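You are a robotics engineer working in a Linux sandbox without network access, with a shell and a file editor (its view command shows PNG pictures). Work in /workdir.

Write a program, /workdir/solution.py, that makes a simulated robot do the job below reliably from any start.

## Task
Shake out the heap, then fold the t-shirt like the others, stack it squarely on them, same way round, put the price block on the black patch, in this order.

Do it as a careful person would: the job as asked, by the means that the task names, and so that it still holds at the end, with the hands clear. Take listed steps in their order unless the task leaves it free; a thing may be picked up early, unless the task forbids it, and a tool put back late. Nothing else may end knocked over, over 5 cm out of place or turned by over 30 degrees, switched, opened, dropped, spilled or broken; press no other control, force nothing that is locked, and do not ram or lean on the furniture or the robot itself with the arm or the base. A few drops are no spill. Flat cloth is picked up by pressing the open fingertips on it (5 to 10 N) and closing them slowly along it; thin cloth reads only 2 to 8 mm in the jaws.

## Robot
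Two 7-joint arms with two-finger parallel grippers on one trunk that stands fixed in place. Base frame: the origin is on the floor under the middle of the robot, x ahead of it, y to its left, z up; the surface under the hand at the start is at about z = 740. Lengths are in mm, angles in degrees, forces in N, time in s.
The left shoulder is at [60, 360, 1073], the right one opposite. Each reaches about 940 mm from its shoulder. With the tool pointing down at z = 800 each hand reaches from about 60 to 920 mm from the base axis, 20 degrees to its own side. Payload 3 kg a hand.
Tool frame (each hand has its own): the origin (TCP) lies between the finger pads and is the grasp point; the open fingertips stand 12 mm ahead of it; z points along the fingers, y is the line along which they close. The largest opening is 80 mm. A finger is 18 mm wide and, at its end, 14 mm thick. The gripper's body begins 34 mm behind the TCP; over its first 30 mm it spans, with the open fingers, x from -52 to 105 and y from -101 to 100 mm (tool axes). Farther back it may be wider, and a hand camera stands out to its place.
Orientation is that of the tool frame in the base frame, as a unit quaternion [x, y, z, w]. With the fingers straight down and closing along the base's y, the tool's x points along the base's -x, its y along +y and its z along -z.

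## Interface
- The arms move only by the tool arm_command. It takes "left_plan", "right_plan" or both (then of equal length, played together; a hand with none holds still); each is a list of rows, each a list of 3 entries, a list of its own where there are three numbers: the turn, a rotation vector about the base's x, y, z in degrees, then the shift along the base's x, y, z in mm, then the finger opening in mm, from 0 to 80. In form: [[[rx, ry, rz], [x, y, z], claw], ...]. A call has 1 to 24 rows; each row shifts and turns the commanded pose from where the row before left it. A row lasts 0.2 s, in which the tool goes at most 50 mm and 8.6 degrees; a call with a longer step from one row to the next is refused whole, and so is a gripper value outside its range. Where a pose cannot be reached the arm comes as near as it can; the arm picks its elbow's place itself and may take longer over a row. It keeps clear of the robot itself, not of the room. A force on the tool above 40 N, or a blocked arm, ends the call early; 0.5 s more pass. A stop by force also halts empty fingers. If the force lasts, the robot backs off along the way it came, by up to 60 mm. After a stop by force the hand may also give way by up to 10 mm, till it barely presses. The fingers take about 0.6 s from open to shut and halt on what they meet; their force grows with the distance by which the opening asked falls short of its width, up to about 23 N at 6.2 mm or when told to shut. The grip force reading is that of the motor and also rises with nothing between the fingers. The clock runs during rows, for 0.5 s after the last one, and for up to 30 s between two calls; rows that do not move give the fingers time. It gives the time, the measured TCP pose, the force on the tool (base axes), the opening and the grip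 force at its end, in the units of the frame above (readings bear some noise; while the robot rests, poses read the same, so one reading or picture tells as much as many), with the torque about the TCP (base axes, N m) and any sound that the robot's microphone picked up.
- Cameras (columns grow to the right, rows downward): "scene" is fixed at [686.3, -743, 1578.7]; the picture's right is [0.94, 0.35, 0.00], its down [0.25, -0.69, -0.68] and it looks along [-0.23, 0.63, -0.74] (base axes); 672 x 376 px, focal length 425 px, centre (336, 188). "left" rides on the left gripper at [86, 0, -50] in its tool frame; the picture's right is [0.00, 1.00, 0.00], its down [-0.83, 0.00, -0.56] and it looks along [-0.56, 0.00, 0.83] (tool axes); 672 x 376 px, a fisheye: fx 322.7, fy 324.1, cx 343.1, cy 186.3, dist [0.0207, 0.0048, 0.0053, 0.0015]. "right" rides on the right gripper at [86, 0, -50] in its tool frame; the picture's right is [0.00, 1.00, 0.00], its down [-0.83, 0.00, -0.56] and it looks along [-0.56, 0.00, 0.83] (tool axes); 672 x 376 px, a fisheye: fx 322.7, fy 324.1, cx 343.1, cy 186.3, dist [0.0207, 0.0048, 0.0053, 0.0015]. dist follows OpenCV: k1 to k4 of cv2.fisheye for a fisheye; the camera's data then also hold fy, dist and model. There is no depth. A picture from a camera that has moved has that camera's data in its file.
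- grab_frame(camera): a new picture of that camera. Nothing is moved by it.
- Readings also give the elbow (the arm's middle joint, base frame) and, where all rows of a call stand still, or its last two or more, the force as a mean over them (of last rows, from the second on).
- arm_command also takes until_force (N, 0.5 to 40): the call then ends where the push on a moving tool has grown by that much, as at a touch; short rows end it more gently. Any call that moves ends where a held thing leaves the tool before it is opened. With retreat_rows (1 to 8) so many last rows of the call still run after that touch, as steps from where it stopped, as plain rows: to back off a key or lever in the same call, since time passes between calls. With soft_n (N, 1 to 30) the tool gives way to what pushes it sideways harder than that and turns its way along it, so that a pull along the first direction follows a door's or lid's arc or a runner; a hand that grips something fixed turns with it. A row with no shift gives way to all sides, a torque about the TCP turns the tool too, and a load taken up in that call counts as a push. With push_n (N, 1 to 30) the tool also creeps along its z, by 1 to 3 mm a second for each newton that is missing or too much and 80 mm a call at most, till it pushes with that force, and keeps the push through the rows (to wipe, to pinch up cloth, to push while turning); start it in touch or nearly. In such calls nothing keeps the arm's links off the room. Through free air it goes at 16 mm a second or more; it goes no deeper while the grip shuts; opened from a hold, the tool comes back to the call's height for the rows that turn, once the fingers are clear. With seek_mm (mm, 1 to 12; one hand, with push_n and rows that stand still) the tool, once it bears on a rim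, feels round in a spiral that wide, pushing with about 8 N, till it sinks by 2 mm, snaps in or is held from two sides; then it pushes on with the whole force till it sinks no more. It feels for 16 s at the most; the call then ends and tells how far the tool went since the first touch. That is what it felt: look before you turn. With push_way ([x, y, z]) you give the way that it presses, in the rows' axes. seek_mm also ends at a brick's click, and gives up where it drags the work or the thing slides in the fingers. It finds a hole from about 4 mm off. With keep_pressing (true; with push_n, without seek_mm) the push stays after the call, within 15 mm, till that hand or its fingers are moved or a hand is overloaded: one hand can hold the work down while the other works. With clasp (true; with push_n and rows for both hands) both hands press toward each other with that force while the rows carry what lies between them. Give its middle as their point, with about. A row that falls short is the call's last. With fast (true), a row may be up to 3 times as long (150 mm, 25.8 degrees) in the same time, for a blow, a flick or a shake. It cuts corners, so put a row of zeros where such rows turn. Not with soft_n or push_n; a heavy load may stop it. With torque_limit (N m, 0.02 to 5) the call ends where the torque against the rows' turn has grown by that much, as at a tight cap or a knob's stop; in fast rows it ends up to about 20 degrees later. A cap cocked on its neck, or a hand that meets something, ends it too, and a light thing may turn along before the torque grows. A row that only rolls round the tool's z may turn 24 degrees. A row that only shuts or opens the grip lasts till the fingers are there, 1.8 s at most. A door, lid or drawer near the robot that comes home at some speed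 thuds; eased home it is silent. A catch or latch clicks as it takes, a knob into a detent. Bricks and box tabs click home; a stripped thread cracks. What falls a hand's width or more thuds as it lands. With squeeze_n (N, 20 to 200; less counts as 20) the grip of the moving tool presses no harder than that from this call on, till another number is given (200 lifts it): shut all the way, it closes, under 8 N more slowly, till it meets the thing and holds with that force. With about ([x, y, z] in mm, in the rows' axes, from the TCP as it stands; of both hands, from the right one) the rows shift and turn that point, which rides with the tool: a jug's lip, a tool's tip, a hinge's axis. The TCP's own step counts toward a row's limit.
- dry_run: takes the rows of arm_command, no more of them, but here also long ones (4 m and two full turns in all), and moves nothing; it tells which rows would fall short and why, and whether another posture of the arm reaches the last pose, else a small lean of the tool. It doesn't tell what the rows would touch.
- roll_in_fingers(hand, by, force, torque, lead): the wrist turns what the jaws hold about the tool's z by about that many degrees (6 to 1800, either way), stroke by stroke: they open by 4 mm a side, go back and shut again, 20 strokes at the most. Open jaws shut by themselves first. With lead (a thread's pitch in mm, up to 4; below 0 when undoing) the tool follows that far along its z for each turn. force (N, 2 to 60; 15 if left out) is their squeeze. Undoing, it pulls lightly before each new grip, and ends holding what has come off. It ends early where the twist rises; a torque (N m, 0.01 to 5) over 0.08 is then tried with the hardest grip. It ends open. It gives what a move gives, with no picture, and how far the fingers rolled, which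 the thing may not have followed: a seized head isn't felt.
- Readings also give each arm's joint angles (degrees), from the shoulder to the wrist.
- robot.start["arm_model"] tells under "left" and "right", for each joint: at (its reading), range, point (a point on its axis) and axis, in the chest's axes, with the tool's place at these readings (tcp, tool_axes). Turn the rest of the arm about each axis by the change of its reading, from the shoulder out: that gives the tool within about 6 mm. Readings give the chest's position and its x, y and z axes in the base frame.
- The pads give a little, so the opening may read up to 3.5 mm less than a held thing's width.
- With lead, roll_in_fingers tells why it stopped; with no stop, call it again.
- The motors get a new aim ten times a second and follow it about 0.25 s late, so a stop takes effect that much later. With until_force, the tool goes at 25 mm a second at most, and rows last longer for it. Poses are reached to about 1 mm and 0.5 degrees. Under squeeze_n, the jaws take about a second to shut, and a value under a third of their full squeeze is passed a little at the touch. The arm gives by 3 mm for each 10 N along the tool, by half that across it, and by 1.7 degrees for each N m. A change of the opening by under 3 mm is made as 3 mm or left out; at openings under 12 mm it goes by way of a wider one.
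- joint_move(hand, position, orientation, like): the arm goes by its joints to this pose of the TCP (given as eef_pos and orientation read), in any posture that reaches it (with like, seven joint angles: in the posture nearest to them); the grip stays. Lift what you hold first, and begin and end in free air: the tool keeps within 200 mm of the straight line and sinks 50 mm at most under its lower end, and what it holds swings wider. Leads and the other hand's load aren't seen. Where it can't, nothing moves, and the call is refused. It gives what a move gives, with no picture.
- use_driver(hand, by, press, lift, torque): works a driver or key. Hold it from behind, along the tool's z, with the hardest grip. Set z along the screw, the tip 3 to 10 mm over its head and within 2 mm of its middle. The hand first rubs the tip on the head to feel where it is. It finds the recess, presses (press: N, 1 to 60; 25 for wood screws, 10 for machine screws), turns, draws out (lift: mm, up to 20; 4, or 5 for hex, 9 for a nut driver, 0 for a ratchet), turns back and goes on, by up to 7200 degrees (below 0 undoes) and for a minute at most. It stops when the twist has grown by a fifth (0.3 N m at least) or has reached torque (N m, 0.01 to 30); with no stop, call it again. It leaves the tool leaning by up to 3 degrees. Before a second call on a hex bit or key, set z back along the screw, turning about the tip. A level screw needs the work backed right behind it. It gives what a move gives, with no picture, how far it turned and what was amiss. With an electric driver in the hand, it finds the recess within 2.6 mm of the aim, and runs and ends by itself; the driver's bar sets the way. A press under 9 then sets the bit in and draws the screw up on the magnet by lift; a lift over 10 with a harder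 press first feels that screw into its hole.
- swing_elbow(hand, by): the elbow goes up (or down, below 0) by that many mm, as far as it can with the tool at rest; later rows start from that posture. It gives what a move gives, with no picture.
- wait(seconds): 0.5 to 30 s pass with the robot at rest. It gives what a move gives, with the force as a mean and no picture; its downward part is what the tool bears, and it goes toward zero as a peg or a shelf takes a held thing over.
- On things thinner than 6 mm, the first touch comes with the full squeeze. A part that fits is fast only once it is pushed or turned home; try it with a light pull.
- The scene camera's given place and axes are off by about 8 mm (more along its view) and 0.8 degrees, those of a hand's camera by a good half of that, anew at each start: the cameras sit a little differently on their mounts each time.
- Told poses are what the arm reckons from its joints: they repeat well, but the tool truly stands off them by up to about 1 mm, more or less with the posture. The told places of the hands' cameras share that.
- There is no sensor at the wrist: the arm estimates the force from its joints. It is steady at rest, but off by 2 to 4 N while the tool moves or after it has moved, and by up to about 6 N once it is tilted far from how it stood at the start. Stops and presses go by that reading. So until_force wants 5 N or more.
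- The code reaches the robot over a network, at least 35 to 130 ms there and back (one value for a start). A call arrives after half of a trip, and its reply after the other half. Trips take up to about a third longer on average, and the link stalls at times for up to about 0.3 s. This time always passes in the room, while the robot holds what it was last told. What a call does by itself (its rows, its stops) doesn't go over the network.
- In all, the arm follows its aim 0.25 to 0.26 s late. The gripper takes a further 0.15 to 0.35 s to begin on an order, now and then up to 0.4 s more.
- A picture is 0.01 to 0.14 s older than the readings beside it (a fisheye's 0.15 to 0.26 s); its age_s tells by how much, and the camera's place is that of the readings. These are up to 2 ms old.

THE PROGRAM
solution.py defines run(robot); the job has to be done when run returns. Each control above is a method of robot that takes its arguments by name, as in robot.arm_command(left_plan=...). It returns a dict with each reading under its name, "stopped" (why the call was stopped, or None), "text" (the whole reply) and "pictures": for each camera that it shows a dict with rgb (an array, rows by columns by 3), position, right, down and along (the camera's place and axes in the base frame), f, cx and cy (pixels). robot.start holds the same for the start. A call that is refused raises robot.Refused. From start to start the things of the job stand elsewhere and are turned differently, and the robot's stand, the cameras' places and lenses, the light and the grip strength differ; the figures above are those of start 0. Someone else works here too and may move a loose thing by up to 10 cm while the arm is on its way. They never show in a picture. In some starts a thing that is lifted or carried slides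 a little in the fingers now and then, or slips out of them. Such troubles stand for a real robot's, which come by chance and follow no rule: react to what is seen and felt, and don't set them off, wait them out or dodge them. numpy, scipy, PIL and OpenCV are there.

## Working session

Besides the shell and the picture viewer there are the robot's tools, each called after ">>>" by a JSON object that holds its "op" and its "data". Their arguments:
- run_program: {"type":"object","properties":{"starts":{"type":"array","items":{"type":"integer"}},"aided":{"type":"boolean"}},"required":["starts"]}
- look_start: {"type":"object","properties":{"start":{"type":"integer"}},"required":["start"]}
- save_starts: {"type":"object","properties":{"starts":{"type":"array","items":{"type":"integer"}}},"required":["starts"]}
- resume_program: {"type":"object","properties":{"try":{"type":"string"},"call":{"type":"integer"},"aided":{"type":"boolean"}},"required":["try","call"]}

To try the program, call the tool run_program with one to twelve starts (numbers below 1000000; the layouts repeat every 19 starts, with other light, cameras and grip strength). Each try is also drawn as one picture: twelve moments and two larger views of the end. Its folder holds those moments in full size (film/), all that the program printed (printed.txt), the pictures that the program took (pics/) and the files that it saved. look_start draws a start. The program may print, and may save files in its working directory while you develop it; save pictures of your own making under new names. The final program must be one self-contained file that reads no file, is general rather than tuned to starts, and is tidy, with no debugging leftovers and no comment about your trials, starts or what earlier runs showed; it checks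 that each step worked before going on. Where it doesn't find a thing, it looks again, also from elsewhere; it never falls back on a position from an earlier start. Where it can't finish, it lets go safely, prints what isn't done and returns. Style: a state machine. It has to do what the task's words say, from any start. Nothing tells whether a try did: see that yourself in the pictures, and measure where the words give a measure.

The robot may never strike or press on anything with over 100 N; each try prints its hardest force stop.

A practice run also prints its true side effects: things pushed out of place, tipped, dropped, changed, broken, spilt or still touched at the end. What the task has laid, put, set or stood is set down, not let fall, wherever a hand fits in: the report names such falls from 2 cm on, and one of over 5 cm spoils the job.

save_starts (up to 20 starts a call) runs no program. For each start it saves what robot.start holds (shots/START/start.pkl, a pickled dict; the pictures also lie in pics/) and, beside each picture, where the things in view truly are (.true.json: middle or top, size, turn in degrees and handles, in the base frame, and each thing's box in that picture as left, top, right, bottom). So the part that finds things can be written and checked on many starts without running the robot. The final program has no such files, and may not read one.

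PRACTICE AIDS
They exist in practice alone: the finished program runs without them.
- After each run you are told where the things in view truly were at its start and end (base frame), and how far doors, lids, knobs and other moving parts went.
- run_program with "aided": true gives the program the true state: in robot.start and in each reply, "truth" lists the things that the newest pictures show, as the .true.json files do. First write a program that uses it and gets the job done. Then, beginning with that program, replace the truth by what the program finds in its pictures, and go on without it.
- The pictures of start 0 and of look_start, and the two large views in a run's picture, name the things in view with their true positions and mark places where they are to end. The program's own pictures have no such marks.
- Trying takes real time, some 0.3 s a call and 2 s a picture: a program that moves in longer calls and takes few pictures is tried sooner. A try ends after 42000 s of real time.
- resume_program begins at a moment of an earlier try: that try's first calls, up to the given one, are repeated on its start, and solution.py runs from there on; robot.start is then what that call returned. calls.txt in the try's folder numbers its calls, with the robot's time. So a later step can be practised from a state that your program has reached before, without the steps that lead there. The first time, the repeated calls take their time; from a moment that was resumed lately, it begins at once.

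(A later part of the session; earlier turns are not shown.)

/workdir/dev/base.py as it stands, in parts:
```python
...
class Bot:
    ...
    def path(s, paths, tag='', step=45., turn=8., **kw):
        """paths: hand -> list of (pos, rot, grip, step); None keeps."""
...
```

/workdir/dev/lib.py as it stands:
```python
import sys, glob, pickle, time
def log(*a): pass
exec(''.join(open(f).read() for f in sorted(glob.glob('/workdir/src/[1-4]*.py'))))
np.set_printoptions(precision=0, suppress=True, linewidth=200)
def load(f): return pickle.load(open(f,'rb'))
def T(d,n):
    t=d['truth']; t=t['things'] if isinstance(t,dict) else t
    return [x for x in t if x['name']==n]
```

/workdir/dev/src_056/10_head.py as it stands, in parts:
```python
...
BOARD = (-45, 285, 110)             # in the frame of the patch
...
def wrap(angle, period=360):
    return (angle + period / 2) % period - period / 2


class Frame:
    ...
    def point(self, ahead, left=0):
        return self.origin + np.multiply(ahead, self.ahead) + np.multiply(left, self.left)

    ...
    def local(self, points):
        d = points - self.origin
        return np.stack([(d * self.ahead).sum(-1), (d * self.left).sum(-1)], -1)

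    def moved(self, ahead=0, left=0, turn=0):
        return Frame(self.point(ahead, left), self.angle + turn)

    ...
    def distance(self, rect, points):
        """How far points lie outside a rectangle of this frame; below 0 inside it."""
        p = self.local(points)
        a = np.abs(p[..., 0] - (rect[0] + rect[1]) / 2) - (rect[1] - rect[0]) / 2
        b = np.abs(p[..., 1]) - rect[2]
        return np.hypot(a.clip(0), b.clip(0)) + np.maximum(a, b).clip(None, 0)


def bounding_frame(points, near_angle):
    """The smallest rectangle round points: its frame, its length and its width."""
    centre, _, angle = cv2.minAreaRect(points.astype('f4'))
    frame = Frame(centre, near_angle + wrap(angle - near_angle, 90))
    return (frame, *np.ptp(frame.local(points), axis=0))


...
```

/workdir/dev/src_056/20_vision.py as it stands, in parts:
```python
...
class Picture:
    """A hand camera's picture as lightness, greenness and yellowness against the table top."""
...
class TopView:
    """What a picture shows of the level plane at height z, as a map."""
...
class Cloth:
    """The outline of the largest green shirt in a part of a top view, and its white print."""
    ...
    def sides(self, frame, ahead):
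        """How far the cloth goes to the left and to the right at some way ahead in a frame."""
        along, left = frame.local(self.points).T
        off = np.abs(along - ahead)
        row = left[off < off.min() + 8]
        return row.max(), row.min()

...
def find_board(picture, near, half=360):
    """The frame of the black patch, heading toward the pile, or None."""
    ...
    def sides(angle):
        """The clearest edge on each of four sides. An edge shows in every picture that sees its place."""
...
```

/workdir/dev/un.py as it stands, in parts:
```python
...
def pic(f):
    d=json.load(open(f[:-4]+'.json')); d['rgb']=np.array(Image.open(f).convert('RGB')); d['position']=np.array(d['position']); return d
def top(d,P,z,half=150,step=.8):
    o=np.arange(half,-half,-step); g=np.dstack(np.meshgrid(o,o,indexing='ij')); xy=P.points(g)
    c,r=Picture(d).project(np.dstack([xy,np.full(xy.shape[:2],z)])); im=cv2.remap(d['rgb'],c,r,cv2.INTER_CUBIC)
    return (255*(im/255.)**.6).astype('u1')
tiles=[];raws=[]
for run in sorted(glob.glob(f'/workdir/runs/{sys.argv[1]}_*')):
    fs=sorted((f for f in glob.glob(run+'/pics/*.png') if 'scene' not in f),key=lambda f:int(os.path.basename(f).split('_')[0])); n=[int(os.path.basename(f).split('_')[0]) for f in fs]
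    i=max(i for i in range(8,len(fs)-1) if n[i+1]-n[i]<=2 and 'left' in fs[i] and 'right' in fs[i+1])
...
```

>>> {"op": "run_program", "data": {"starts": [240,241,242,243,244,245,246,247,248,249]}}

```text
start 240: the program ran to its end; ended at 311 s after 232 calls; force stops 0; side effects: none; picture: runs/057_start240/film.png
truly, at the start (base frame, mm): green t-shirt middle [708.0, 174.0, 775.0], its own corners (two of the hem, then the upper outer ends) [[609.0, 186.0, 742.0], [689.0, 143.0, 741.0], [753.0, 83.0, 741.0], [708.0, 278.0, 741.0]], the middle of its top edge [813.0, 179.0, 748.0], 22% lying open; price block middle [370.0, -248.0, 755.0], turned -96.0 degrees; black patch top [403.0, -445.0, 754.0], turned -94.0 degrees; folded green t-shirt middle [568.0, -460.0, 782.0], turned -93.0 degrees; folded green t-shirt middle [573.0, -455.0, 762.0], turned -95.0 degrees; pine display board middle [523.0, -453.0, 747.0], turned -94.0 degrees
truly, at the end (base frame, mm): green t-shirt middle [573.0, -466.0, 806.0], its own corners (two of the hem, then the upper outer ends) [[641.0, -440.0, 801.0], [624.0, -501.0, 802.0], [589.0, -455.0, 802.0], [615.0, -450.0, 799.0]], the middle of its top edge [679.0, -484.0, 787.0], 30% lying open; price block middle [406.0, -446.0, 769.0], turned -95.0 degrees; black patch top [411.0, -447.0, 754.0], turned -94.0 degrees; folded green t-shirt middle [575.0, -463.0, 782.0], turned -93.0 degrees; folded green t-shirt middle [580.0, -458.0, 762.0], turned -96.0 degrees; pine display board middle [530.0, -456.0, 747.0], turned -94.0 degrees
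Done

start 241: the program ran to its end; ended at 313 s after 229 calls; force stops 0; side effects: none; picture: runs/057_start241/film.png
truly, at the start (base frame, mm): green t-shirt middle [719.0, 116.0, 775.0], its own corners (two of the hem, then the upper outer ends) [[625.0, 81.0, 742.0], [717.0, 80.0, 741.0], [801.0, 55.0, 741.0], [672.0, 208.0, 741.0]], the middle of its top edge [810.0, 168.0, 748.0], 23% lying open; price block middle [359.0, -289.0, 755.0], turned -106.0 degrees; black patch top [392.0, -460.0, 754.0], turned -91.0 degrees; folded green t-shirt middle [557.0, -467.0, 782.0], turned -90.0 degrees; folded green t-shirt middle [563.0, -462.0, 762.0], turned -92.0 degrees; pine display board middle [512.0, -463.0, 747.0], turned -91.0 degrees
truly, at the end (base frame, mm): green t-shirt middle [560.0, -457.0, 804.0], its own corners (two of the hem, then the upper outer ends) [[640.0, -403.0, 800.0], [631.0, -493.0, 801.0], [582.0, -453.0, 803.0], [591.0, -476.0, 811.0]], the middle of its top edge [664.0, -449.0, 791.0], 31% lying open; price block middle [397.0, -455.0, 769.0], turned -89.0 degrees; black patch top [398.0, -458.0, 754.0], turned -88.0 degrees; folded green t-shirt middle [562.0, -457.0, 782.0], turned -87.0 degrees; folded green t-shirt middle [569.0, -452.0, 762.0], turned -90.0 degrees; pine display board middle [518.0, -455.0, 747.0], turned -88.0 degrees
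Done

start 242: the program ran to its end; ended at 361 s after 248 calls; force stops 0; side effects: none; picture: runs/057_start242/film.png
truly, at the start (base frame, mm): green t-shirt middle [763.0, 183.0, 775.0], its own corners (two of the hem, then the upper outer ends) [[663.0, 185.0, 742.0], [748.0, 150.0, 741.0], [817.0, 97.0, 741.0], [753.0, 286.0, 741.0]], the middle of its top edge [867.0, 198.0, 748.0], 23% lying open; price block middle [294.0, -251.0, 755.0], turned -108.0 degrees; black patch top [360.0, -447.0, 754.0], turned -94.0 degrees; folded green t-shirt middle [524.0, -461.0, 782.0], turned -93.0 degrees; folded green t-shirt middle [530.0, -457.0, 762.0], turned -95.0 degrees; pine display board middle [479.0, -455.0, 747.0], turned -94.0 degrees
truly, at the end (base frame, mm): green t-shirt middle [532.0, -462.0, 805.0], its own corners (two of the hem, then the upper outer ends) [[617.0, -410.0, 799.0], [599.0, -543.0, 798.0], [582.0, -507.0, 804.0], [550.0, -456.0, 811.0]], the middle of its top edge [635.0, -463.0, 790.0], 30% lying open; price block middle [364.0, -446.0, 769.0], turned -91.0 degrees; black patch top [368.0, -445.0, 754.0], turned -92.0 degrees; folded green t-shirt middle [533.0, -456.0, 782.0], turned -91.0 degrees; folded green t-shirt middle [539.0, -451.0, 762.0], turned -94.0 degrees; pine display board middle [488.0, -450.0, 747.0], turned -92.0 degrees
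Done

start 243: the program ran to its end; ended at 390 s after 307 calls; force stops 0; side effects: none; picture: runs/057_start243/film.png
truly, at the start (base frame, mm): green t-shirt middle [654.0, 406.0, 775.0], its own corners (two of the hem, then the upper outer ends) [[594.0, 326.0, 742.0], [671.0, 374.0, 741.0], [755.0, 400.0, 741.0], [563.0, 458.0, 741.0]], the middle of its top edge [701.0, 500.0, 748.0], 23% lying open; price block middle [647.0, -201.0, 755.0], turned -23.0 degrees; black patch top [827.0, -314.0, 754.0], turned -35.0 degrees
truly, at the end (base frame, mm): green t-shirt middle [925.0, -177.0, 806.0], its own corners (two of the hem, then the upper outer ends) [[918.0, -73.0, 800.0], [998.0, -148.0, 805.0], [1002.0, -177.0, 807.0], [958.0, -159.0, 800.0]], the middle of its top edge [969.0, -83.0, 793.0], 30% lying open; price block middle [828.0, -308.0, 769.0], turned -33.0 degrees; black patch top [831.0, -308.0, 754.0], turned -33.0 degrees; pine display board middle [895.0, -207.0, 747.0], turned -33.0 degrees; folded green t-shirt middle [923.0, -171.0, 782.0], turned -32.0 degrees; folded green t-shirt middle [919.0, -161.0, 762.0], turned -34.0 degrees
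Done

start 244: the program ran to its end; ended at 327 s after 243 calls; force stops 0; side effects: none; picture: runs/057_start244/film.png
truly, at the start (base frame, mm): green t-shirt middle [713.0, -103.0, 775.0], its own corners (two of the hem, then the upper outer ends) [[622.0, -144.0, 742.0], [713.0, -139.0, 741.0], [798.0, -157.0, 741.0], [659.0, -14.0, 741.0]], the middle of its top edge [800.0, -44.0, 748.0], 23% lying open; price block middle [294.0, -484.0, 755.0], turned -96.0 degrees; black patch top [345.0, -668.0, 754.0], turned -90.0 degrees; desk lamp middle [-40.0, -981.0, 1088.0], turned -180.0 degrees; desk lamp switch middle [-86.0, -1053.0, 882.0], slid to -0.0 (shut 0.0, open 2.0)
truly, at the end (base frame, mm): green t-shirt middle [517.0, -668.0, 805.0], its own corners (two of the hem, then the upper outer ends) [[589.0, -597.0, 799.0], [577.0, -735.0, 799.0], [560.0, -709.0, 813.0], [534.0, -667.0, 803.0]], the middle of its top edge [620.0, -670.0, 783.0], 31% lying open; price block middle [350.0, -670.0, 769.0], turned -89.0 degrees; black patch top [350.0, -671.0, 754.0], turned -89.0 degrees; folded green t-shirt middle [515.0, -671.0, 782.0], turned -87.0 degrees; folded green t-shirt middle [521.0, -665.0, 762.0], turned -90.0 degrees; pine display board middle [470.0, -668.0, 747.0], turned -89.0 degrees
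truly, parts that move: desk lamp switch slides from 0 (shut) to 2 (open) mm: -0 at the start, -0 to -0 on the way, -0 at the end
Done

start 245: the program ran to its end; ended at 356 s after 273 calls; force stops 0; side effects: none; picture: runs/057_start245/film.png
truly, at the start (base frame, mm): green t-shirt middle [649.0, 357.0, 775.0], its own corners (two of the hem, then the upper outer ends) [[629.0, 259.0, 742.0], [678.0, 336.0, 741.0], [743.0, 395.0, 741.0], [545.0, 366.0, 741.0]], the middle of its top edge [653.0, 462.0, 748.0], 22% lying open; price block middle [640.0, -222.0, 755.0], turned -42.0 degrees; black patch top [793.0, -296.0, 754.0], turned -47.0 degrees; pine display board middle [880.0, -214.0, 747.0], turned -47.0 degrees; folded green t-shirt middle [915.0, -186.0, 782.0], turned -45.0 degrees; folded green t-shirt middle [916.0, -178.0, 762.0], turned -48.0 degrees
truly, at the end (base frame, mm): green t-shirt middle [907.0, -173.0, 807.0], its own corners (two of the hem, then the upper outer ends) [[933.0, -83.0, 803.0], [974.0, -139.0, 809.0], [936.0, -178.0, 802.0], [913.0, -141.0, 807.0]], the middle of its top edge [979.0, -99.0, 794.0], 29% lying open; price block middle [789.0, -287.0, 769.0], turned -45.0 degrees; black patch top [795.0, -285.0, 754.0], turned -45.0 degrees; pine display board middle [879.0, -200.0, 747.0], turned -45.0 degrees; folded green t-shirt middle [915.0, -170.0, 782.0], turned -44.0 degrees; folded green t-shirt middle [915.0, -162.0, 762.0], turned -46.0 degrees
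Done

start 246: the program ran to its end; ended at 384 s after 305 calls; force stops 0; side effects: none; picture: runs/057_start246/film.png
truly, at the start (base frame, mm): green t-shirt middle [644.0, 549.0, 775.0], its own corners (two of the hem, then the upper outer ends) [[594.0, 463.0, 742.0], [665.0, 520.0, 741.0], [745.0, 555.0, 741.0], [549.0, 590.0, 741.0]], the middle of its top edge [681.0, 647.0, 748.0], 23% lying open; price block middle [629.0, -55.0, 755.0], turned -34.0 degrees; black patch top [764.0, -170.0, 754.0], turned -49.0 degrees
truly, at the end (base frame, mm): green t-shirt middle [895.0, -65.0, 806.0], its own corners (two of the hem, then the upper outer ends) [[921.0, 34.0, 799.0], [983.0, -56.0, 800.0], [951.0, -77.0, 804.0], [910.0, -47.0, 810.0]], the middle of its top edge [966.0, 9.0, 794.0], 29% lying open; price block middle [763.0, -168.0, 769.0], turned -48.0 degrees; black patch top [770.0, -165.0, 754.0], turned -49.0 degrees; desk lamp middle [736.0, -651.0, 1088.0], turned -135.0 degrees; desk lamp switch middle [754.0, -735.0, 882.0], slid to -0.0 (shut 0.0, open 2.0); pine display board middle [860.0, -86.0, 747.0], turned -49.0 degrees; top left craft chest drawer middle [656.0, -700.0, 693.0], slid to 0.0 (shut 0.0, open 343.0); folded green t-shirt middle [896.0, -59.0, 782.0], turned -47.0 degrees
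truly, parts that move: desk lamp switch slides from 0 (shut) to 2 (open) mm: -0 at the start, -0 to -0 on the way, -0 at the end; top left craft chest drawer slides from 0 (shut) to 343 (open) mm: 0 at the start, 0 to 0 on the way, 0 at the end
Done

start 247: the program ran to its end; ended at 312 s after 231 calls; force stops 0; side effects: none; picture: runs/057_start247/film.png
truly, at the start (base frame, mm): green t-shirt middle [748.0, 158.0, 775.0], its own corners (two of the hem, then the upper outer ends) [[649.0, 172.0, 742.0], [728.0, 127.0, 741.0], [791.0, 67.0, 741.0], [750.0, 262.0, 741.0]], the middle of its top edge [853.0, 161.0, 748.0], 23% lying open; price block middle [343.0, -235.0, 755.0], turned -92.0 degrees; black patch top [413.0, -411.0, 754.0], turned -90.0 degrees; folded green t-shirt middle [578.0, -416.0, 782.0], turned -89.0 degrees; folded green t-shirt middle [584.0, -411.0, 762.0], turned -92.0 degrees; pine display board middle [533.0, -412.0, 747.0], turned -90.0 degrees
truly, at the end (base frame, mm): green t-shirt middle [578.0, -417.0, 806.0], its own corners (two of the hem, then the upper outer ends) [[647.0, -354.0, 794.0], [639.0, -447.0, 797.0], [634.0, -458.0, 803.0], [602.0, -430.0, 820.0]], the middle of its top edge [684.0, -413.0, 792.0], 29% lying open; price block middle [413.0, -413.0, 769.0], turned -90.0 degrees; black patch top [418.0, -412.0, 754.0], turned -90.0 degrees; folded green t-shirt middle [582.0, -416.0, 782.0], turned -89.0 degrees; folded green t-shirt middle [589.0, -411.0, 762.0], turned -91.0 degrees; pine display board middle [538.0, -412.0, 747.0], turned -90.0 degrees
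Done

start 248: the program ran to its end; ended at 629 s after 519 calls; force stops 0; side effects: none; picture: runs/057_start248/film.png
truly, at the start (base frame, mm): green t-shirt middle [677.0, 442.0, 775.0], its own corners (two of the hem, then the upper outer ends) [[641.0, 349.0, 742.0], [703.0, 416.0, 741.0], [776.0, 464.0, 741.0], [577.0, 467.0, 741.0]], the middle of its top edge [698.0, 545.0, 748.0], 23% lying open; price block middle [630.0, -193.0, 755.0], turned -63.0 degrees; black patch top [780.0, -320.0, 754.0], turned -46.0 degrees
truly, at the end (base frame, mm): green t-shirt middle [904.0, -198.0, 806.0], its own corners (two of the hem, then the upper outer ends) [[937.0, -105.0, 799.0], [1003.0, -192.0, 802.0], [949.0, -209.0, 798.0], [882.0, -187.0, 799.0]], the middle of its top edge [966.0, -116.0, 793.0], 30% lying open; price block middle [785.0, -314.0, 769.0], turned -43.0 degrees; black patch top [788.0, -311.0, 754.0], turned -43.0 degrees; pine display board middle [869.0, -222.0, 747.0], turned -43.0 degrees; folded green t-shirt middle [903.0, -192.0, 782.0], turned -41.0 degrees; folded green t-shirt middle [903.0, -184.0, 762.0], turned -44.0 degrees
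place_block: the price block is not in the fingers
place_block: stopped in row 13 (right hand): the held thing left the tool; the commanded pose is now the measured one
right_block: stopped in row 11 (right hand): the held thing left the tool; the commanded pose is now the measured one
place_block: stopped in row 5 (right hand): the held thing left the tool; the commanded pose is now the measured one
Done

start 249: the program ran to its end; ended at 431 s after 315 calls; force stops 0; side effects: none; picture: runs/057_start249/film.png
truly, at the start (base frame, mm): green t-shirt middle [664.0, 80.0, 775.0], its own corners (two of the hem, then the upper outer ends) [[580.0, 27.0, 742.0], [669.0, 44.0, 741.0], [756.0, 38.0, 741.0], [599.0, 161.0, 741.0]], the middle of its top edge [743.0, 150.0, 748.0], 23% lying open; price block middle [315.0, -329.0, 755.0], turned -98.0 degrees; black patch top [336.0, -526.0, 754.0], turned -98.0 degrees; folded green t-shirt middle [499.0, -553.0, 782.0], turned -97.0 degrees; folded green t-shirt middle [504.0, -549.0, 762.0], turned -99.0 degrees; pine display board middle [455.0, -543.0, 747.0], turned -98.0 degrees
truly, at the end (base frame, mm): green t-shirt middle [490.0, -558.0, 806.0], its own corners (two of the hem, then the upper outer ends) [[575.0, -531.0, 809.0], [545.0, -609.0, 800.0], [504.0, -606.0, 803.0], [497.0, -576.0, 812.0]], the middle of its top edge [595.0, -571.0, 794.0], 30% lying open; price block middle [339.0, -527.0, 769.0], turned -98.0 degrees; black patch top [342.0, -528.0, 754.0], turned -98.0 degrees; folded green t-shirt middle [505.0, -554.0, 782.0], turned -97.0 degrees; folded green t-shirt middle [510.0, -550.0, 762.0], turned -99.0 degrees; pine display board middle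 [461.0, -544.0, 747.0], turned -98.0 degrees
Done
```

```bash
cd /workdir && python3 dev/un.py 057; md5sum solution.py
```

```text
240 216_right.png pile 184 168 stack from [-102.  -97.] to [115.  86.] neck [ 95. -15.] print [-40.  13.] pile print [-51.  -3.]
241 216_right.png pile 186 170 stack from [-96. -94.] to [103. 100.] neck [92.  2.] print [-47.   4.] pile print [-51.  -3.]
242 236_right.png pile 191 174 stack from [-100. -105.] to [110.  86.] neck [95. -0.] print [-48.   0.] pile print [-53.  -4.]
243 270_right.png pile 184 166 stack from [-98. -93.] to [96. 92.] neck [84. 10.] print [-51.   3.] pile print [-54.  -3.]
244 227_right.png pile 190 173 stack from [-96. -98.] to [110. 100.] neck [95. -4.] print [-39.  -0.] pile print [-52.  -3.]
245 246_right.png pile 181 165 stack from [-95. -81.] to [100.  94.] neck [85.  6.] print [-51.  12.] pile print [-53.  -3.]
246 272_right.png pile 188 171 stack from [-102.  -98.] to [102.  97.] neck [89.  4.] print [-54.   1.] pile print [-55.  -3.]
247 218_right.png pile 182 167 stack from [-97. -87.] to [104.  92.] neck [90.  1.] print [-45.   1.] pile print [-51.  -3.]
248 384_right.png pile 184 167 stack from [ -99. -101.] to [102.  89.] neck [89.  3.] print [-48.  11.] pile print [-54.  -3.]
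249 306_right.png pile 190 174 stack from [-114. -101.] to [102.  95.] neck [87. -5.] print [-59.  -0.] pile print [-53.  -3.]
53c990492cce448783622652542cfa83  solution.py
```

View /tmp/stacks.png

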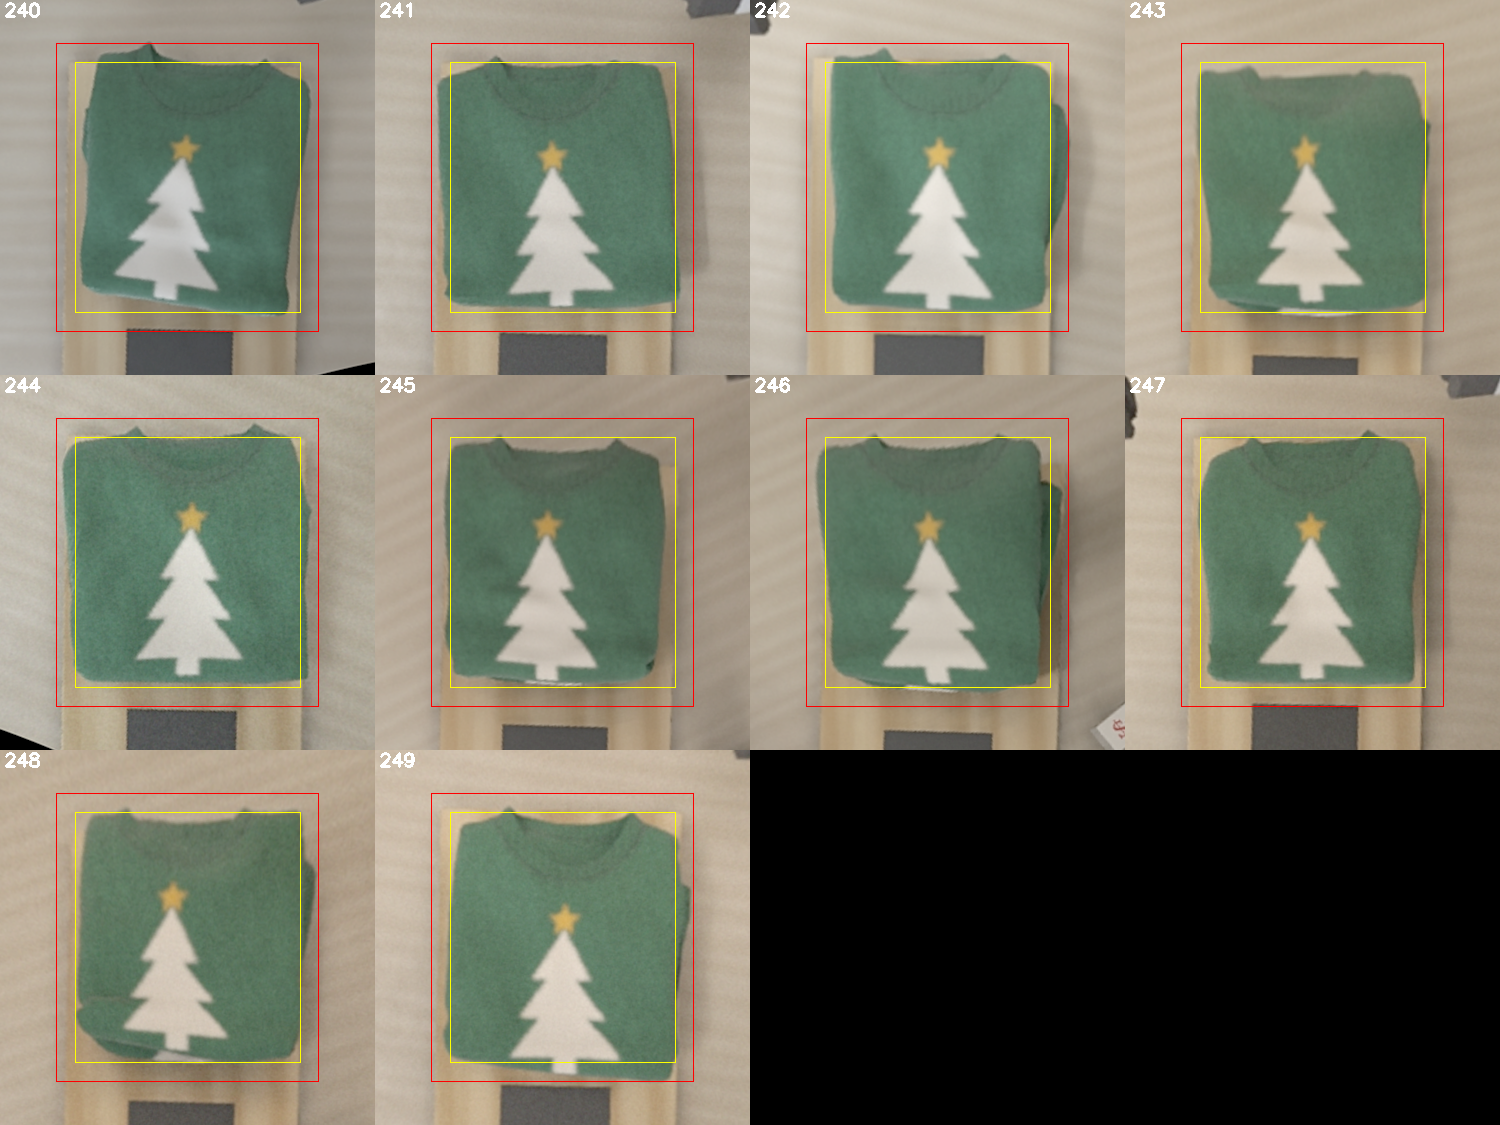

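View /tmp/ends.png

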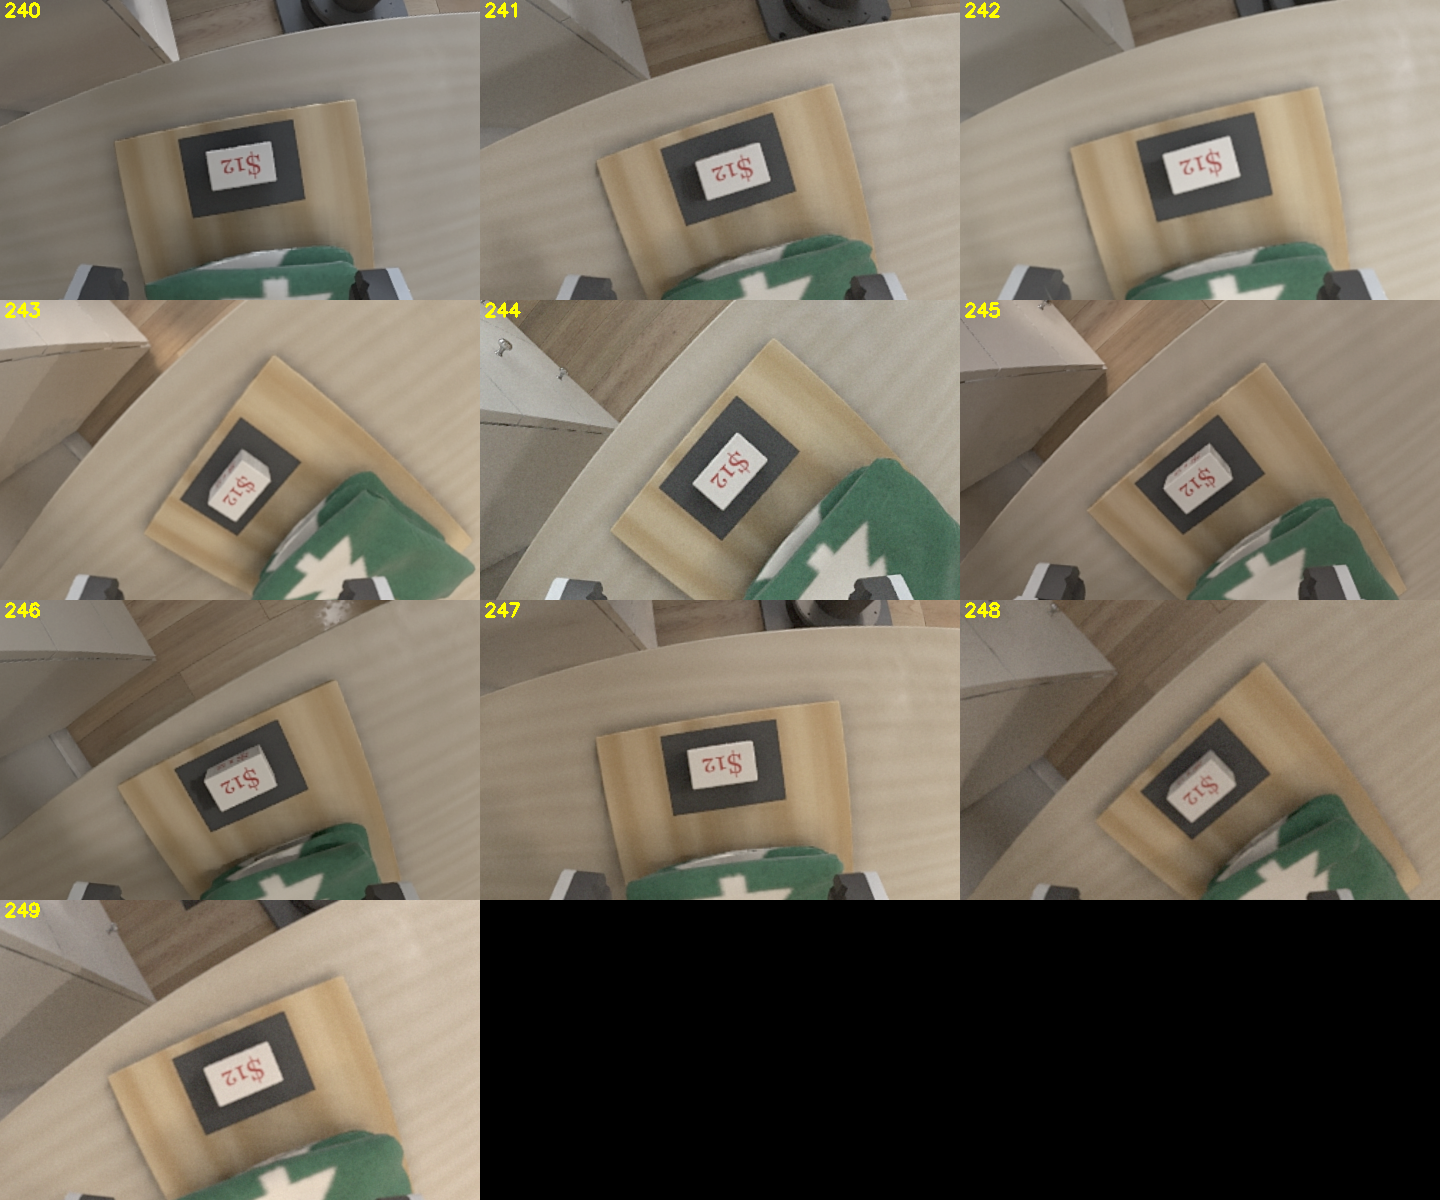

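```bash
cd /workdir && cat > /tmp/zoom.py <<'E'
src=open('/workdir/dev/un.py').read().split("tiles=[]")[0]
exec(src)
rows=[]
for s in sys.argv[1:]:
    run=glob.glob(f'/workdir/runs/05[67]_start{s}')[0]
    fs=sorted((f for f in glob.glob(run+'/pics/*.png') if 'scene' not in f),key=lambda f:int(os.path.basename(f).split('_')[0])); n=[int(os.path.basename(f).split('_')[0]) for f in fs]
    i=max(i for i in range(8,len(fs)-1) if n[i+1]-n[i]<=2 and 'left' in fs[i] and 'right' in fs[i+1])
    bare,packet,st=pic(fs[i-3]),pic(fs[i-2]),pic(fs[i+2]); pb=Picture(bare)
    B=find_board(pb,bare['position'][:2]+(40,0)) or find_board(Picture(pic(fs[i-4])),bare['position'][:2])
    v=TopView(pb,B.point(165),781,220,1); cb=Cloth(v,B.distance(BOARD,v.xy)<45); P,l,w=bounding_frame(cb.points,B.angle)
    print(s,'camera in pile frame',P.local(st['position'][:2]),st['position'][2])
    last=pic(fs[-1]); T=[top(bare,P,785,140,.7),top(st,P,797,140,.7)]
    for f in (fs[i+3],fs[-4]):
        d=pic(f); B2=find_board(Picture(d),d['position'][:2])
        if B2 is None: T.append(0*T[0]); continue
        P2=B2.moved(*B.local(P.origin),P.angle-B.angle); T.append(top(d,P2,797,140,.7)); print('  ',os.path.basename(f),P2.local(d['position'][:2]))
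    for im in T:
        for k in range(-130,131,10):
            c=int((140-k)/.7); cv2.line(im,(c,0),(c,12 if k%50==0 else 6),(255,0,0),1)
        cv2.putText(im,s,(4,32),0,.6,(255,255,255),2)
    rows.append(np.hstack(T))
Image.fromarray(np.vstack(rows)).save('/tmp/zoom.png')
E
python3 /tmp/zoom.py 240 242 246 248; ls runs/057_start246/film
```

```text
240 camera in pile frame [-22.  -1.] 1119.7
   219_right.png [-144.    0.]
   240_right.png [-150.   14.]
242 camera in pile frame [-20.   9.] 1119.3
   239_right.png [-144.   11.]
   260_right.png [-147.   13.]
246 camera in pile frame [-162.  -55.] 1120.7
   275_right.png [-213.  -31.]
   317_right.png [-255.   73.]
248 camera in pile frame [-157.  -14.] 1119.1
   387_right.png [-194.    0.]
00_0s.png
01_16s.png
02_44s.png
03_66s.png
04_89s.png
05_119s.png
06_144s.png
07_185s.png
08_221s.png
09_260s.png
10_329s.png
11_384s.png
```

View /tmp/zoom.png

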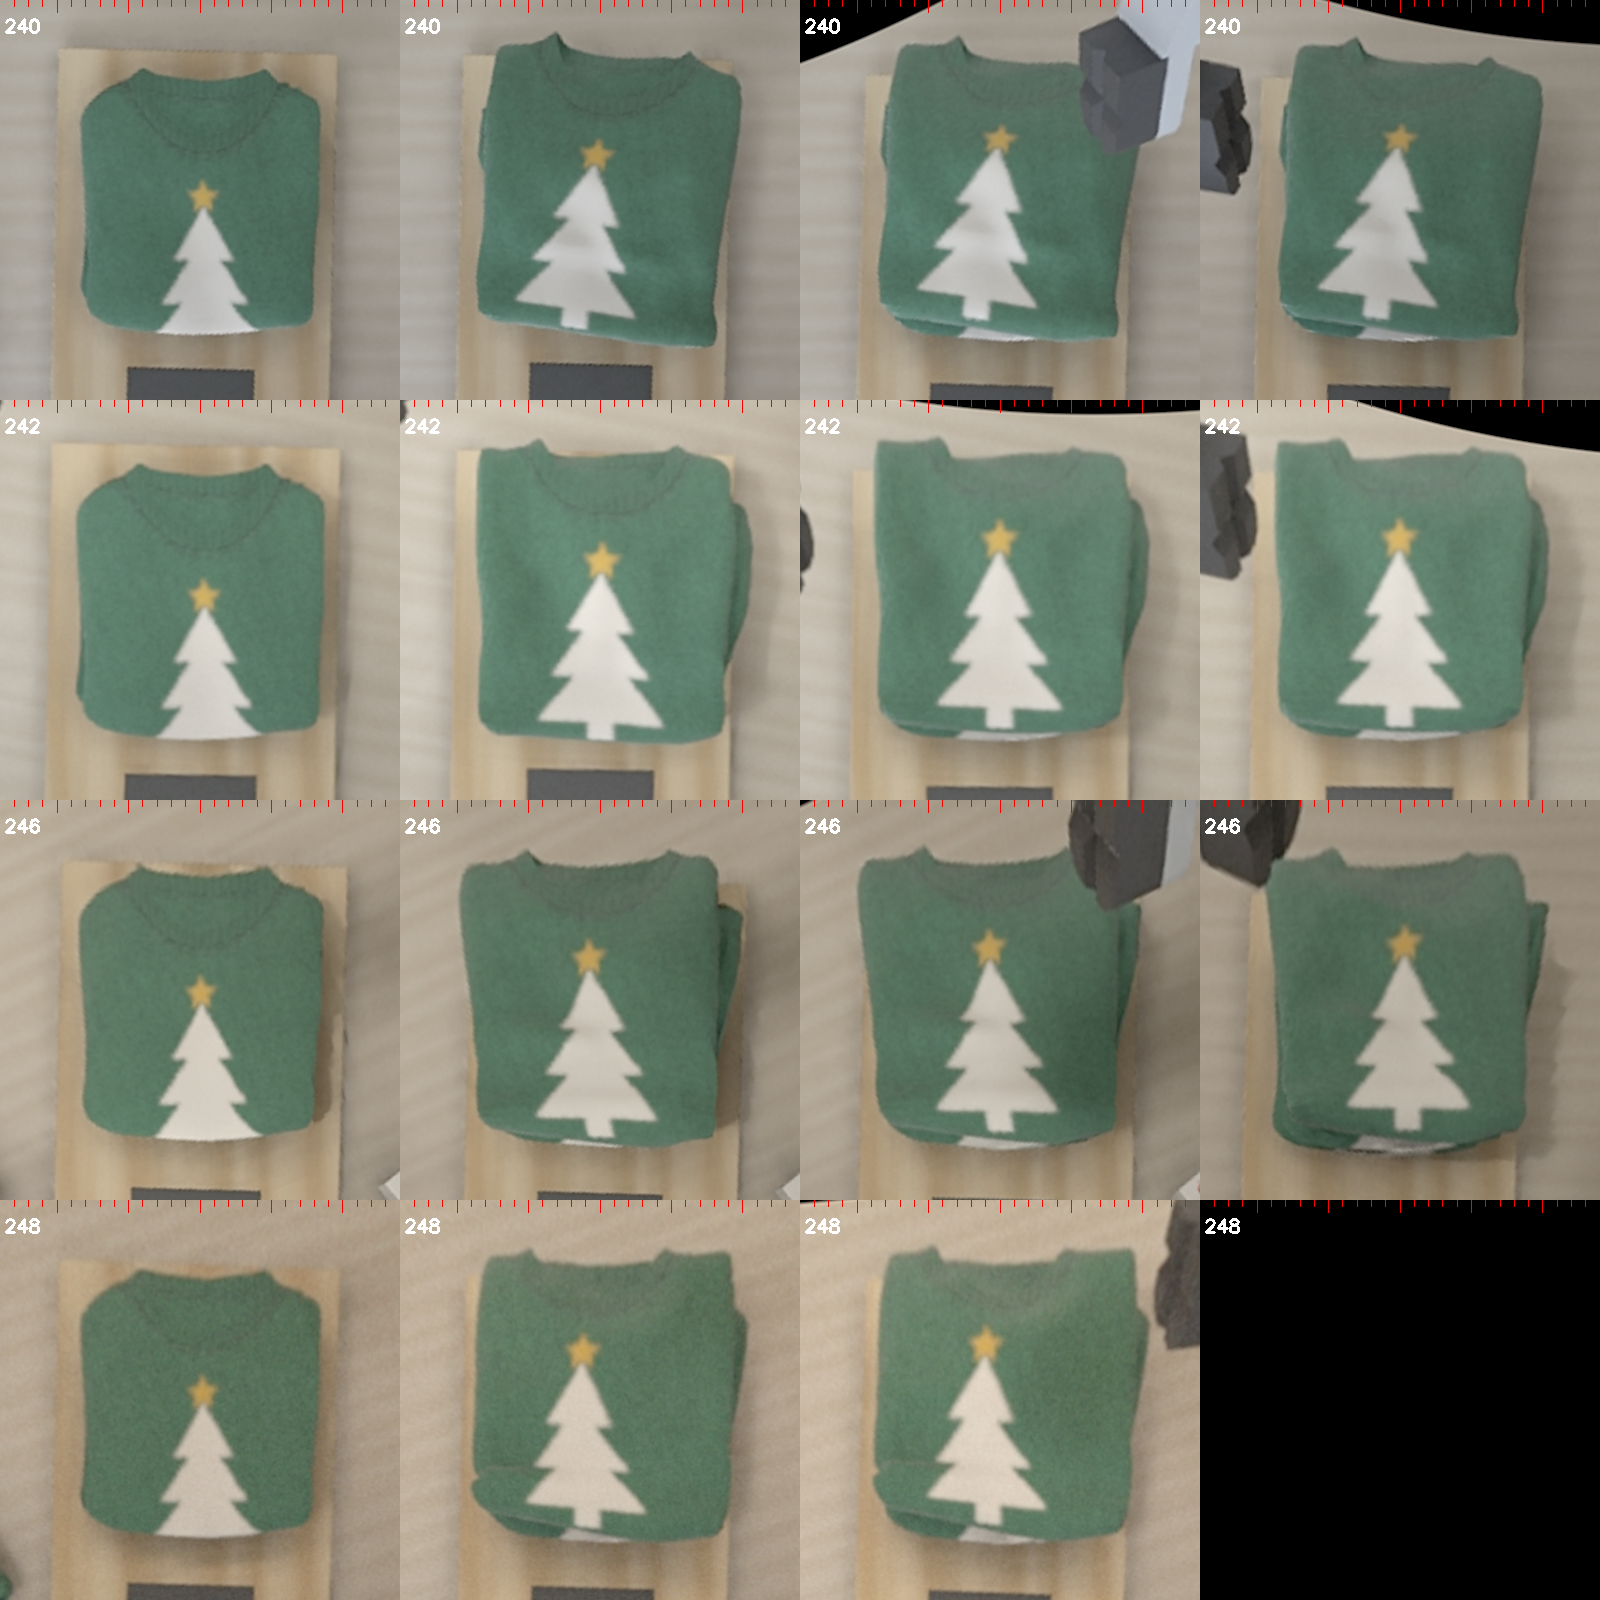

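```bash
cd /workdir && cat dev/lib.py; cat dev/b.sh; ls src dev; cat > dev/lay.py <<'E'
"""strip, packet and stack of the last folding of unaided runs: lay.py GLOB..."""
src=open('/workdir/dev/un.py').read().split("tiles=[]")[0]
exec(src)
import pickle
out={}
for pat in sys.argv[1:]:
  for run in sorted(glob.glob(f'/workdir/runs/{pat}*')):
    fs=sorted((f for f in glob.glob(run+'/pics/*.png') if 'scene' not in f),key=lambda f:int(os.path.basename(f).split('_')[0])); n=[int(os.path.basename(f).split('_')[0]) for f in fs]
    for i in [i for i in range(8,len(fs)-2) if n[i+1]-n[i]<=2 and 'left' in fs[i] and 'right' in fs[i+1]]:
      try:
        bare,packet,st=pic(fs[i-3]),pic(fs[i-2]),pic(fs[i+2]); pb=Picture(bare)
        B=find_board(pb,bare['position'][:2]+(40,0)) or find_board(Picture(pic(fs[i-4])),bare['position'][:2])
        v=TopView(pb,B.point(165),781,220,1); cb=Cloth(v,B.distance(BOARD,v.xy)<45); P,l,w=bounding_frame(cb.points,B.angle)
        v=TopView(Picture(st),B.point(165),797,220,1); c=Cloth(v,B.distance(BOARD,v.xy)<45)
        own,L,W=bounding_frame(c.points,P.angle)
        st_=np.arange(-80,91,10); S=np.array([c.sides(own,a) for a in st_])
        v=TopView(Picture(packet),packet['position'][:2],756,220,1); cp=Cloth(v,B.distance(BOARD,v.xy)>30); K,kl,kw=bounding_frame(cp.points,0)
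        name=f'{run[-3:]}.{n[i]}'
        out[name]=dict(stack=top(st,own,797,125,1),packet=top(packet,K,756,125,1),S=S,run=run,i=i,fs=fs,B=(B.origin,B.angle),P=(P.origin,P.angle),K=(K.origin,K.angle))
        print(name,'turn %4.1f W %3.0f'%(wrap(own.angle-P.angle),W),'L',S[:,0].round().astype(int),'R',-S[:,1].round().astype(int))
      except Exception as e: print(run,n[i],repr(e))
pickle.dump(out,open('/tmp/lay.pkl','wb'))
E
python3 dev/lay.py 054 056 057
```

```text
import sys, glob, pickle, time
def log(*a): pass
exec(''.join(open(f).read() for f in sorted(glob.glob('/workdir/src/[1-4]*.py'))))
np.set_printoptions(precision=0, suppress=True, linewidth=200)
def load(f): return pickle.load(open(f,'rb'))
def T(d,n):
    t=d['truth']; t=t['things'] if isinstance(t,dict) else t
    return [x for x in t if x['name']==n]
#!/bin/bash
cd /workdir
if [ "$1" = final ]; then cat src/*.py | grep -v '^ *log(' > solution.py; else cat src/*.py dev/hook.py "$@" > solution.py; fi
python3 -m py_compile solution.py
dev:
all.py
b.sh
base.py
cal.py
ck.py
e1.py
e10.py
e11.py
e12.py
e13.py
e14.py
e15.py
e16.py
e17.py
e18.py
e19.py
e2.py
e20.py
e3.py
e4.py
e5.py
e6.py
e7.py
e8.py
e9.py
ev.py
ev54.py
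fl.py
fold.py
full.py
gate.py
geo.py
hg.py
hook.py
hs.py
hv.py
kin.py
lay.py
layouts.pkl
lib.py
mk.sh
mock.py
mont.py
old_50_job.py
pc.py
pk.py
res.sh
resn.py
rg.py
runner.py
show.sh
simslide.py
simslide2.py
simslide3.py
sk.py
sl.py
sp.py
src_039
src_044
src_045
src_048
src_050
src_053
src_054
src_055
src_056
st.py
steps.py
sub.py
sum.sh
survey.py
t.py
tb.py
tr.py
un.py
unfold.py
v1.py
x1.py
x2.py
x3.py
x4.py
x5.py
x6.py
x7.py
x8.py
x9.py
zoom.py

src:
10_head.py
20_vision.py
30_plan.py
40_arms.py
50_job.py
200.221 turn -5.1 W 191 L [93 94 94 93 93 94 94 95 95 95 96 96 96 95 95 94 92 88] R [95 96 96 96 95 93 94 94 94 95 96 96 96 95 94 92 91 89]
201.209 turn -3.3 W 188 L [87 89 90 90 90 91 92 92 93 93 94 94 94 94 93 92 90 89] R [91 92 92 92 90 89 88 89 90 91 93 93 94 94 93 90 83 83]
202.207 turn -0.4 W 188 L [94 94 91 91 92 92 92 92 92 93 93 94 94 94 93 92 91 88] R [93 92 89 88 87 87 88 89 91 91 92 92 93 93 94 94 93 90]
203.348 turn -1.6 W 195 L [97 97 96 95 94 94 95 95 96 96 97 98 98 97 96 95 93 90] R [98 97 97 96 95 95 95 95 96 97 98 98 98 96 94 92 91 89]
204.245 turn -0.3 W 185 L [91 90 90 89 89 90 90 90 91 91 92 92 92 92 91 87 83 75] R [92 92 92 92 90 90 90 91 91 91 92 92 92 92 92 92 92 90]
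205.258 turn -2.3 W 191 L [84 85 85 86 86 87 89 90 91 93 94 95 95 95 94 93 90 85] R [94 95 95 95 93 91 90 90 91 91 92 94 95 95 95 95 88 83]
206.381 turn -0.8 W 201 L [ 96  96  97  98  98  98  97  97  98  99 100 100 101 101 101 101 100  97] R [ 96  96  96  95  95  96  97  98  99 100 101 101 101 101 100 100  99  96]
207.233 turn -1.1 W 191 L [95 95 94 93 93 94 94 94 95 95 95 95 96 96 95 95 94 90] R [91 91 92 93 93 93 94 94 95 96 95 95 96 96 93 93 91 90]
208.235 turn -0.5 W 199 L [ 99 100  99  99  98  99  99  99  99  99  99  99  98  98  98  97  97  94] R [100 100  97  96  96  95  95  95  96  97  97  98  97  97  95  93  90  89]
208.634 turn -0.2 W 199 L [100 100  99  95  92  92  93  94  94  95  94  94  94  94  93  89  86  83] R [ 98 100 100 100 100  99  98  98  98  98  98  99  99  99  98  98  96  93]
209.204 turn -1.9 W 213 L [106 106 104 105 104 104 105 106 106 106 106 106 106 106 106 106 106 104] R [103 103 103 101 102 102 102 104 104 105 105 104 103 101 100  99  98  93]
209.442 turn  0.5 W 196 L [96 96 95 94 93 94 95 96 97 98 98 98 98 98 96 96 95 94] R [98 96 95 95 94 95 96 97 97 97 98 97 98 98 98 97 97 97]
210.235 turn -0.9 W 196 L [94 97 97 96 98 98 98 97 98 98 98 98 97 96 96 95 94 92] R [98 98 97 97 97 96 96 97 97 97 97 98 98 98 97 96 93 92]
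211.254 turn -0.5 W 204 L [ 99  98  97  97  97  98  99 100 100 101 102 101 101 100  99  97  96  93] R [102 102 101 101  99  98  97  96  96  96  96  96  96  95  94  93  92  91]
228.205 turn -0.7 W 201 L [ 94  94  96  96  96  98  98 100 100 100 100 100 100 100 100 100  98  94] R [ 92  92  92  92  92  92  94  96  98  98 100 100 100 100  98  96  92  90]
228.681 turn -0.1 W 192 L [84 86 87 88 88 89 89 91 91 91 93 94 94 95 96 96 95 95] R [96 94 94 92 91 90 91 93 95 95 95 96 96 96 94 91 88 86]
229.230 turn  2.4 W 181 L [89 89 87 88 89 89 89 88 88 89 89 89 89 90 91 91 91 90] R [76 76 76 77 78 80 83 86 88 89 90 91 91 91 91 89 85 80]
230.244 turn  3.4 W 183 L [91 92 92 90 89 88 89 89 90 91 91 91 92 92 92 90 89 85] R [92 92 91 90 88 89 89 89 89 89 89 90 90 89 88 86 86 82]
231.231 turn  1.2 W 197 L [95 95 94 96 96 96 97 97 97 97 98 98 98 98 98 98 97 96] R [92 92 93 93 93 93 93 94 96 96 97 98 98 98 98 97 96 95]
232.263 turn -1.4 W 183 L [83 83 83 83 84 84 85 85 87 88 89 91 91 91 89 87 85 81] R [76 77 77 77 77 79 81 85 87 89 91 91 91 90 87 83 77 75]
233.236 turn -0.4 W 198 L [98 99 98 96 96 97 97 97 97 98 98 99 99 99 99 99 99 98] R [77 78 82 84 85 87 89 90 92 94 95 96 97 98 98 99 99 99]
234.205 turn -5.7 W 202 L [ 94  95  96  96  96  97  97  98  98  99 100 100 101 101 100  99  97  84] R [100 101 101 100  98  98  98  98  99 100 101 101 100  99  95  91  87  82]
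234.533 turn -2.1 W 206 L [ 87  89  90  90  91  91  94  97 100 102 103 103  99  95  94  91  90  84] R [103 103 103 102 100 100 100 101 101 101 102 103 103 102 101 100 100  96]
234.819 turn -5.4 W 197 L [94 94 94 94 95 96 97 98 98 99 99 99 99 99 98 97 97 92] R [96 97 97 97 97 96 97 97 97 97 98 99 99 97 96 95 94 87]
235.205 turn -0.7 W 192 L [94 94 93 93 93 93 94 94 94 95 95 96 96 96 94 91 88 66] R [95 94 94 93 92 93 93 94 95 96 96 95 95 94 92 90 89 83]
236.234 turn -2.4 W 183 L [81 81 80 81 82 84 84 85 86 88 90 91 92 92 91 89 87 79] R [92 91 89 88 87 85 86 87 87 88 89 90 91 91 92 85 82 81]
237.232 turn -1.2 W 204 L [ 94  92  92  93  94  95  96  97  98  99 100 101 101 101 102 102 102 102] R [102 102  99  98  97  97  97  98 100 102 102 102 101 100  91  87  85  84]
237.551 turn -2.5 W 200 L [ 96  96  94  96  96  96  95  96  97  98  99  99 100 100 100 100 100  94] R [ 98  98  98  97  95  95  95  95  95  96  96  97  98 100 100  97  95  94]
238.367 turn -0.8 W 193 L [90 91 91 90 90 90 90 91 92 93 95 96 96 97 96 95 93 90] R [87 88 90 90 91 91 91 93 93 95 96 96 97 97 95 94 94 91]
239.218 turn -1.8 W 197 L [91 91 91 91 89 89 89 90 91 93 94 96 97 98 98 98 89 87] R [89 89 89 89 88 89 90 91 91 92 93 93 94 96 98 98 93 92]
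240.204 turn -6.5 W 178 L [80 81 81 81 80 80 81 82 85 89 89 89 89 88 86 86 85 84] R [89 86 85 85 85 85 85 86 87 87 88 88 89 89 89 89 88 86]
241.205 turn  2.9 W 188 L [93 94 94 93 93 93 93 93 93 94 94 94 93 93 93 92 92 91] R [94 94 94 94 93 92 92 93 93 93 93 93 93 92 91 90 88 86]
242.225 turn -2.4 W 192 L [89 89 89 89 89 88 90 91 93 94 95 95 95 95 95 96 96 95] R [83 82 81 84 86 90 93 95 95 96 96 96 96 95 92 89 79 78]
243.259 turn  0.0 W 184 L [83 83 83 82 82 84 85 87 89 89 91 92 92 92 92 92 92 92] R [91 91 90 90 89 89 87 87 88 90 91 92 92 92 92 85 83 80]
244.216 turn  1.6 W 198 L [94 95 96 96 96 95 95 95 96 96 97 98 99 99 99 99 98 96] R [93 93 94 94 94 93 94 95 96 97 97 99 99 96 94 92 90 86]
245.235 turn -1.8 W 176 L [81 84 84 84 84 83 83 84 85 86 87 88 88 88 88 87 86 84] R [83 85 86 86 86 86 86 86 87 87 88 88 88 87 85 83 82 81]
246.260 turn  0.4 W 195 L [86 87 87 87 88 89 89 90 91 92 94 95 96 97 98 98 97 96] R [79 80 80 80 82 84 86 89 91 93 95 96 96 98 98 92 80 80]
247.206 turn -0.6 W 178 L [80 79 78 79 80 82 83 84 86 88 89 89 89 88 87 84 80 70] R [84 84 84 84 83 82 84 85 86 87 88 89 89 89 87 85 82 80]
248.373 turn -2.2 W 186 L [92 93 93 93 93 93 92 92 92 92 92 93 93 93 92 91 90 89] R [85 87 87 87 86 85 86 88 90 91 92 93 93 93 93 85 83 81]
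249.295 turn -4.5 W 190 L [92 91 93 93 94 94 94 95 95 95 95 95 95 94 94 93 92 91] R [95 94 92 92 90 90 90 91 92 93 95 95 95 94 90 84 82 81]
```

```bash
cd /workdir && cat > dev/lay2.py <<'E'
import pickle,sys,numpy as np,cv2
from PIL import Image
o=pickle.load(open('/tmp/lay.pkl','rb')); T=[]
for k,v in o.items():
    if len(sys.argv)>1 and k[:3] not in sys.argv[1:]: continue
    a=v['packet'][::-1].copy(); cv2.putText(a,k,(2,14),0,.5,(255,0,0),1)   # collar up, as it will lie
    im=np.hstack([a,v['stack']]).astype('f4'); g=np.median(im[90:160,60:190,1]); T.append(((im/g-1)*1.8*130+130).clip(0,255).astype('u1'))
c=3
while len(T)%c: T.append(0*T[0])
Image.fromarray(np.vstack([np.hstack(T[k:k+c]) for k in range(0,len(T),c)])).save('/tmp/lay.png')
E
python3 dev/lay2.py 229 232 236 237 239 242 243 246 248 249 241 244 245 247 230 231 233
```

```text
(no output)
```

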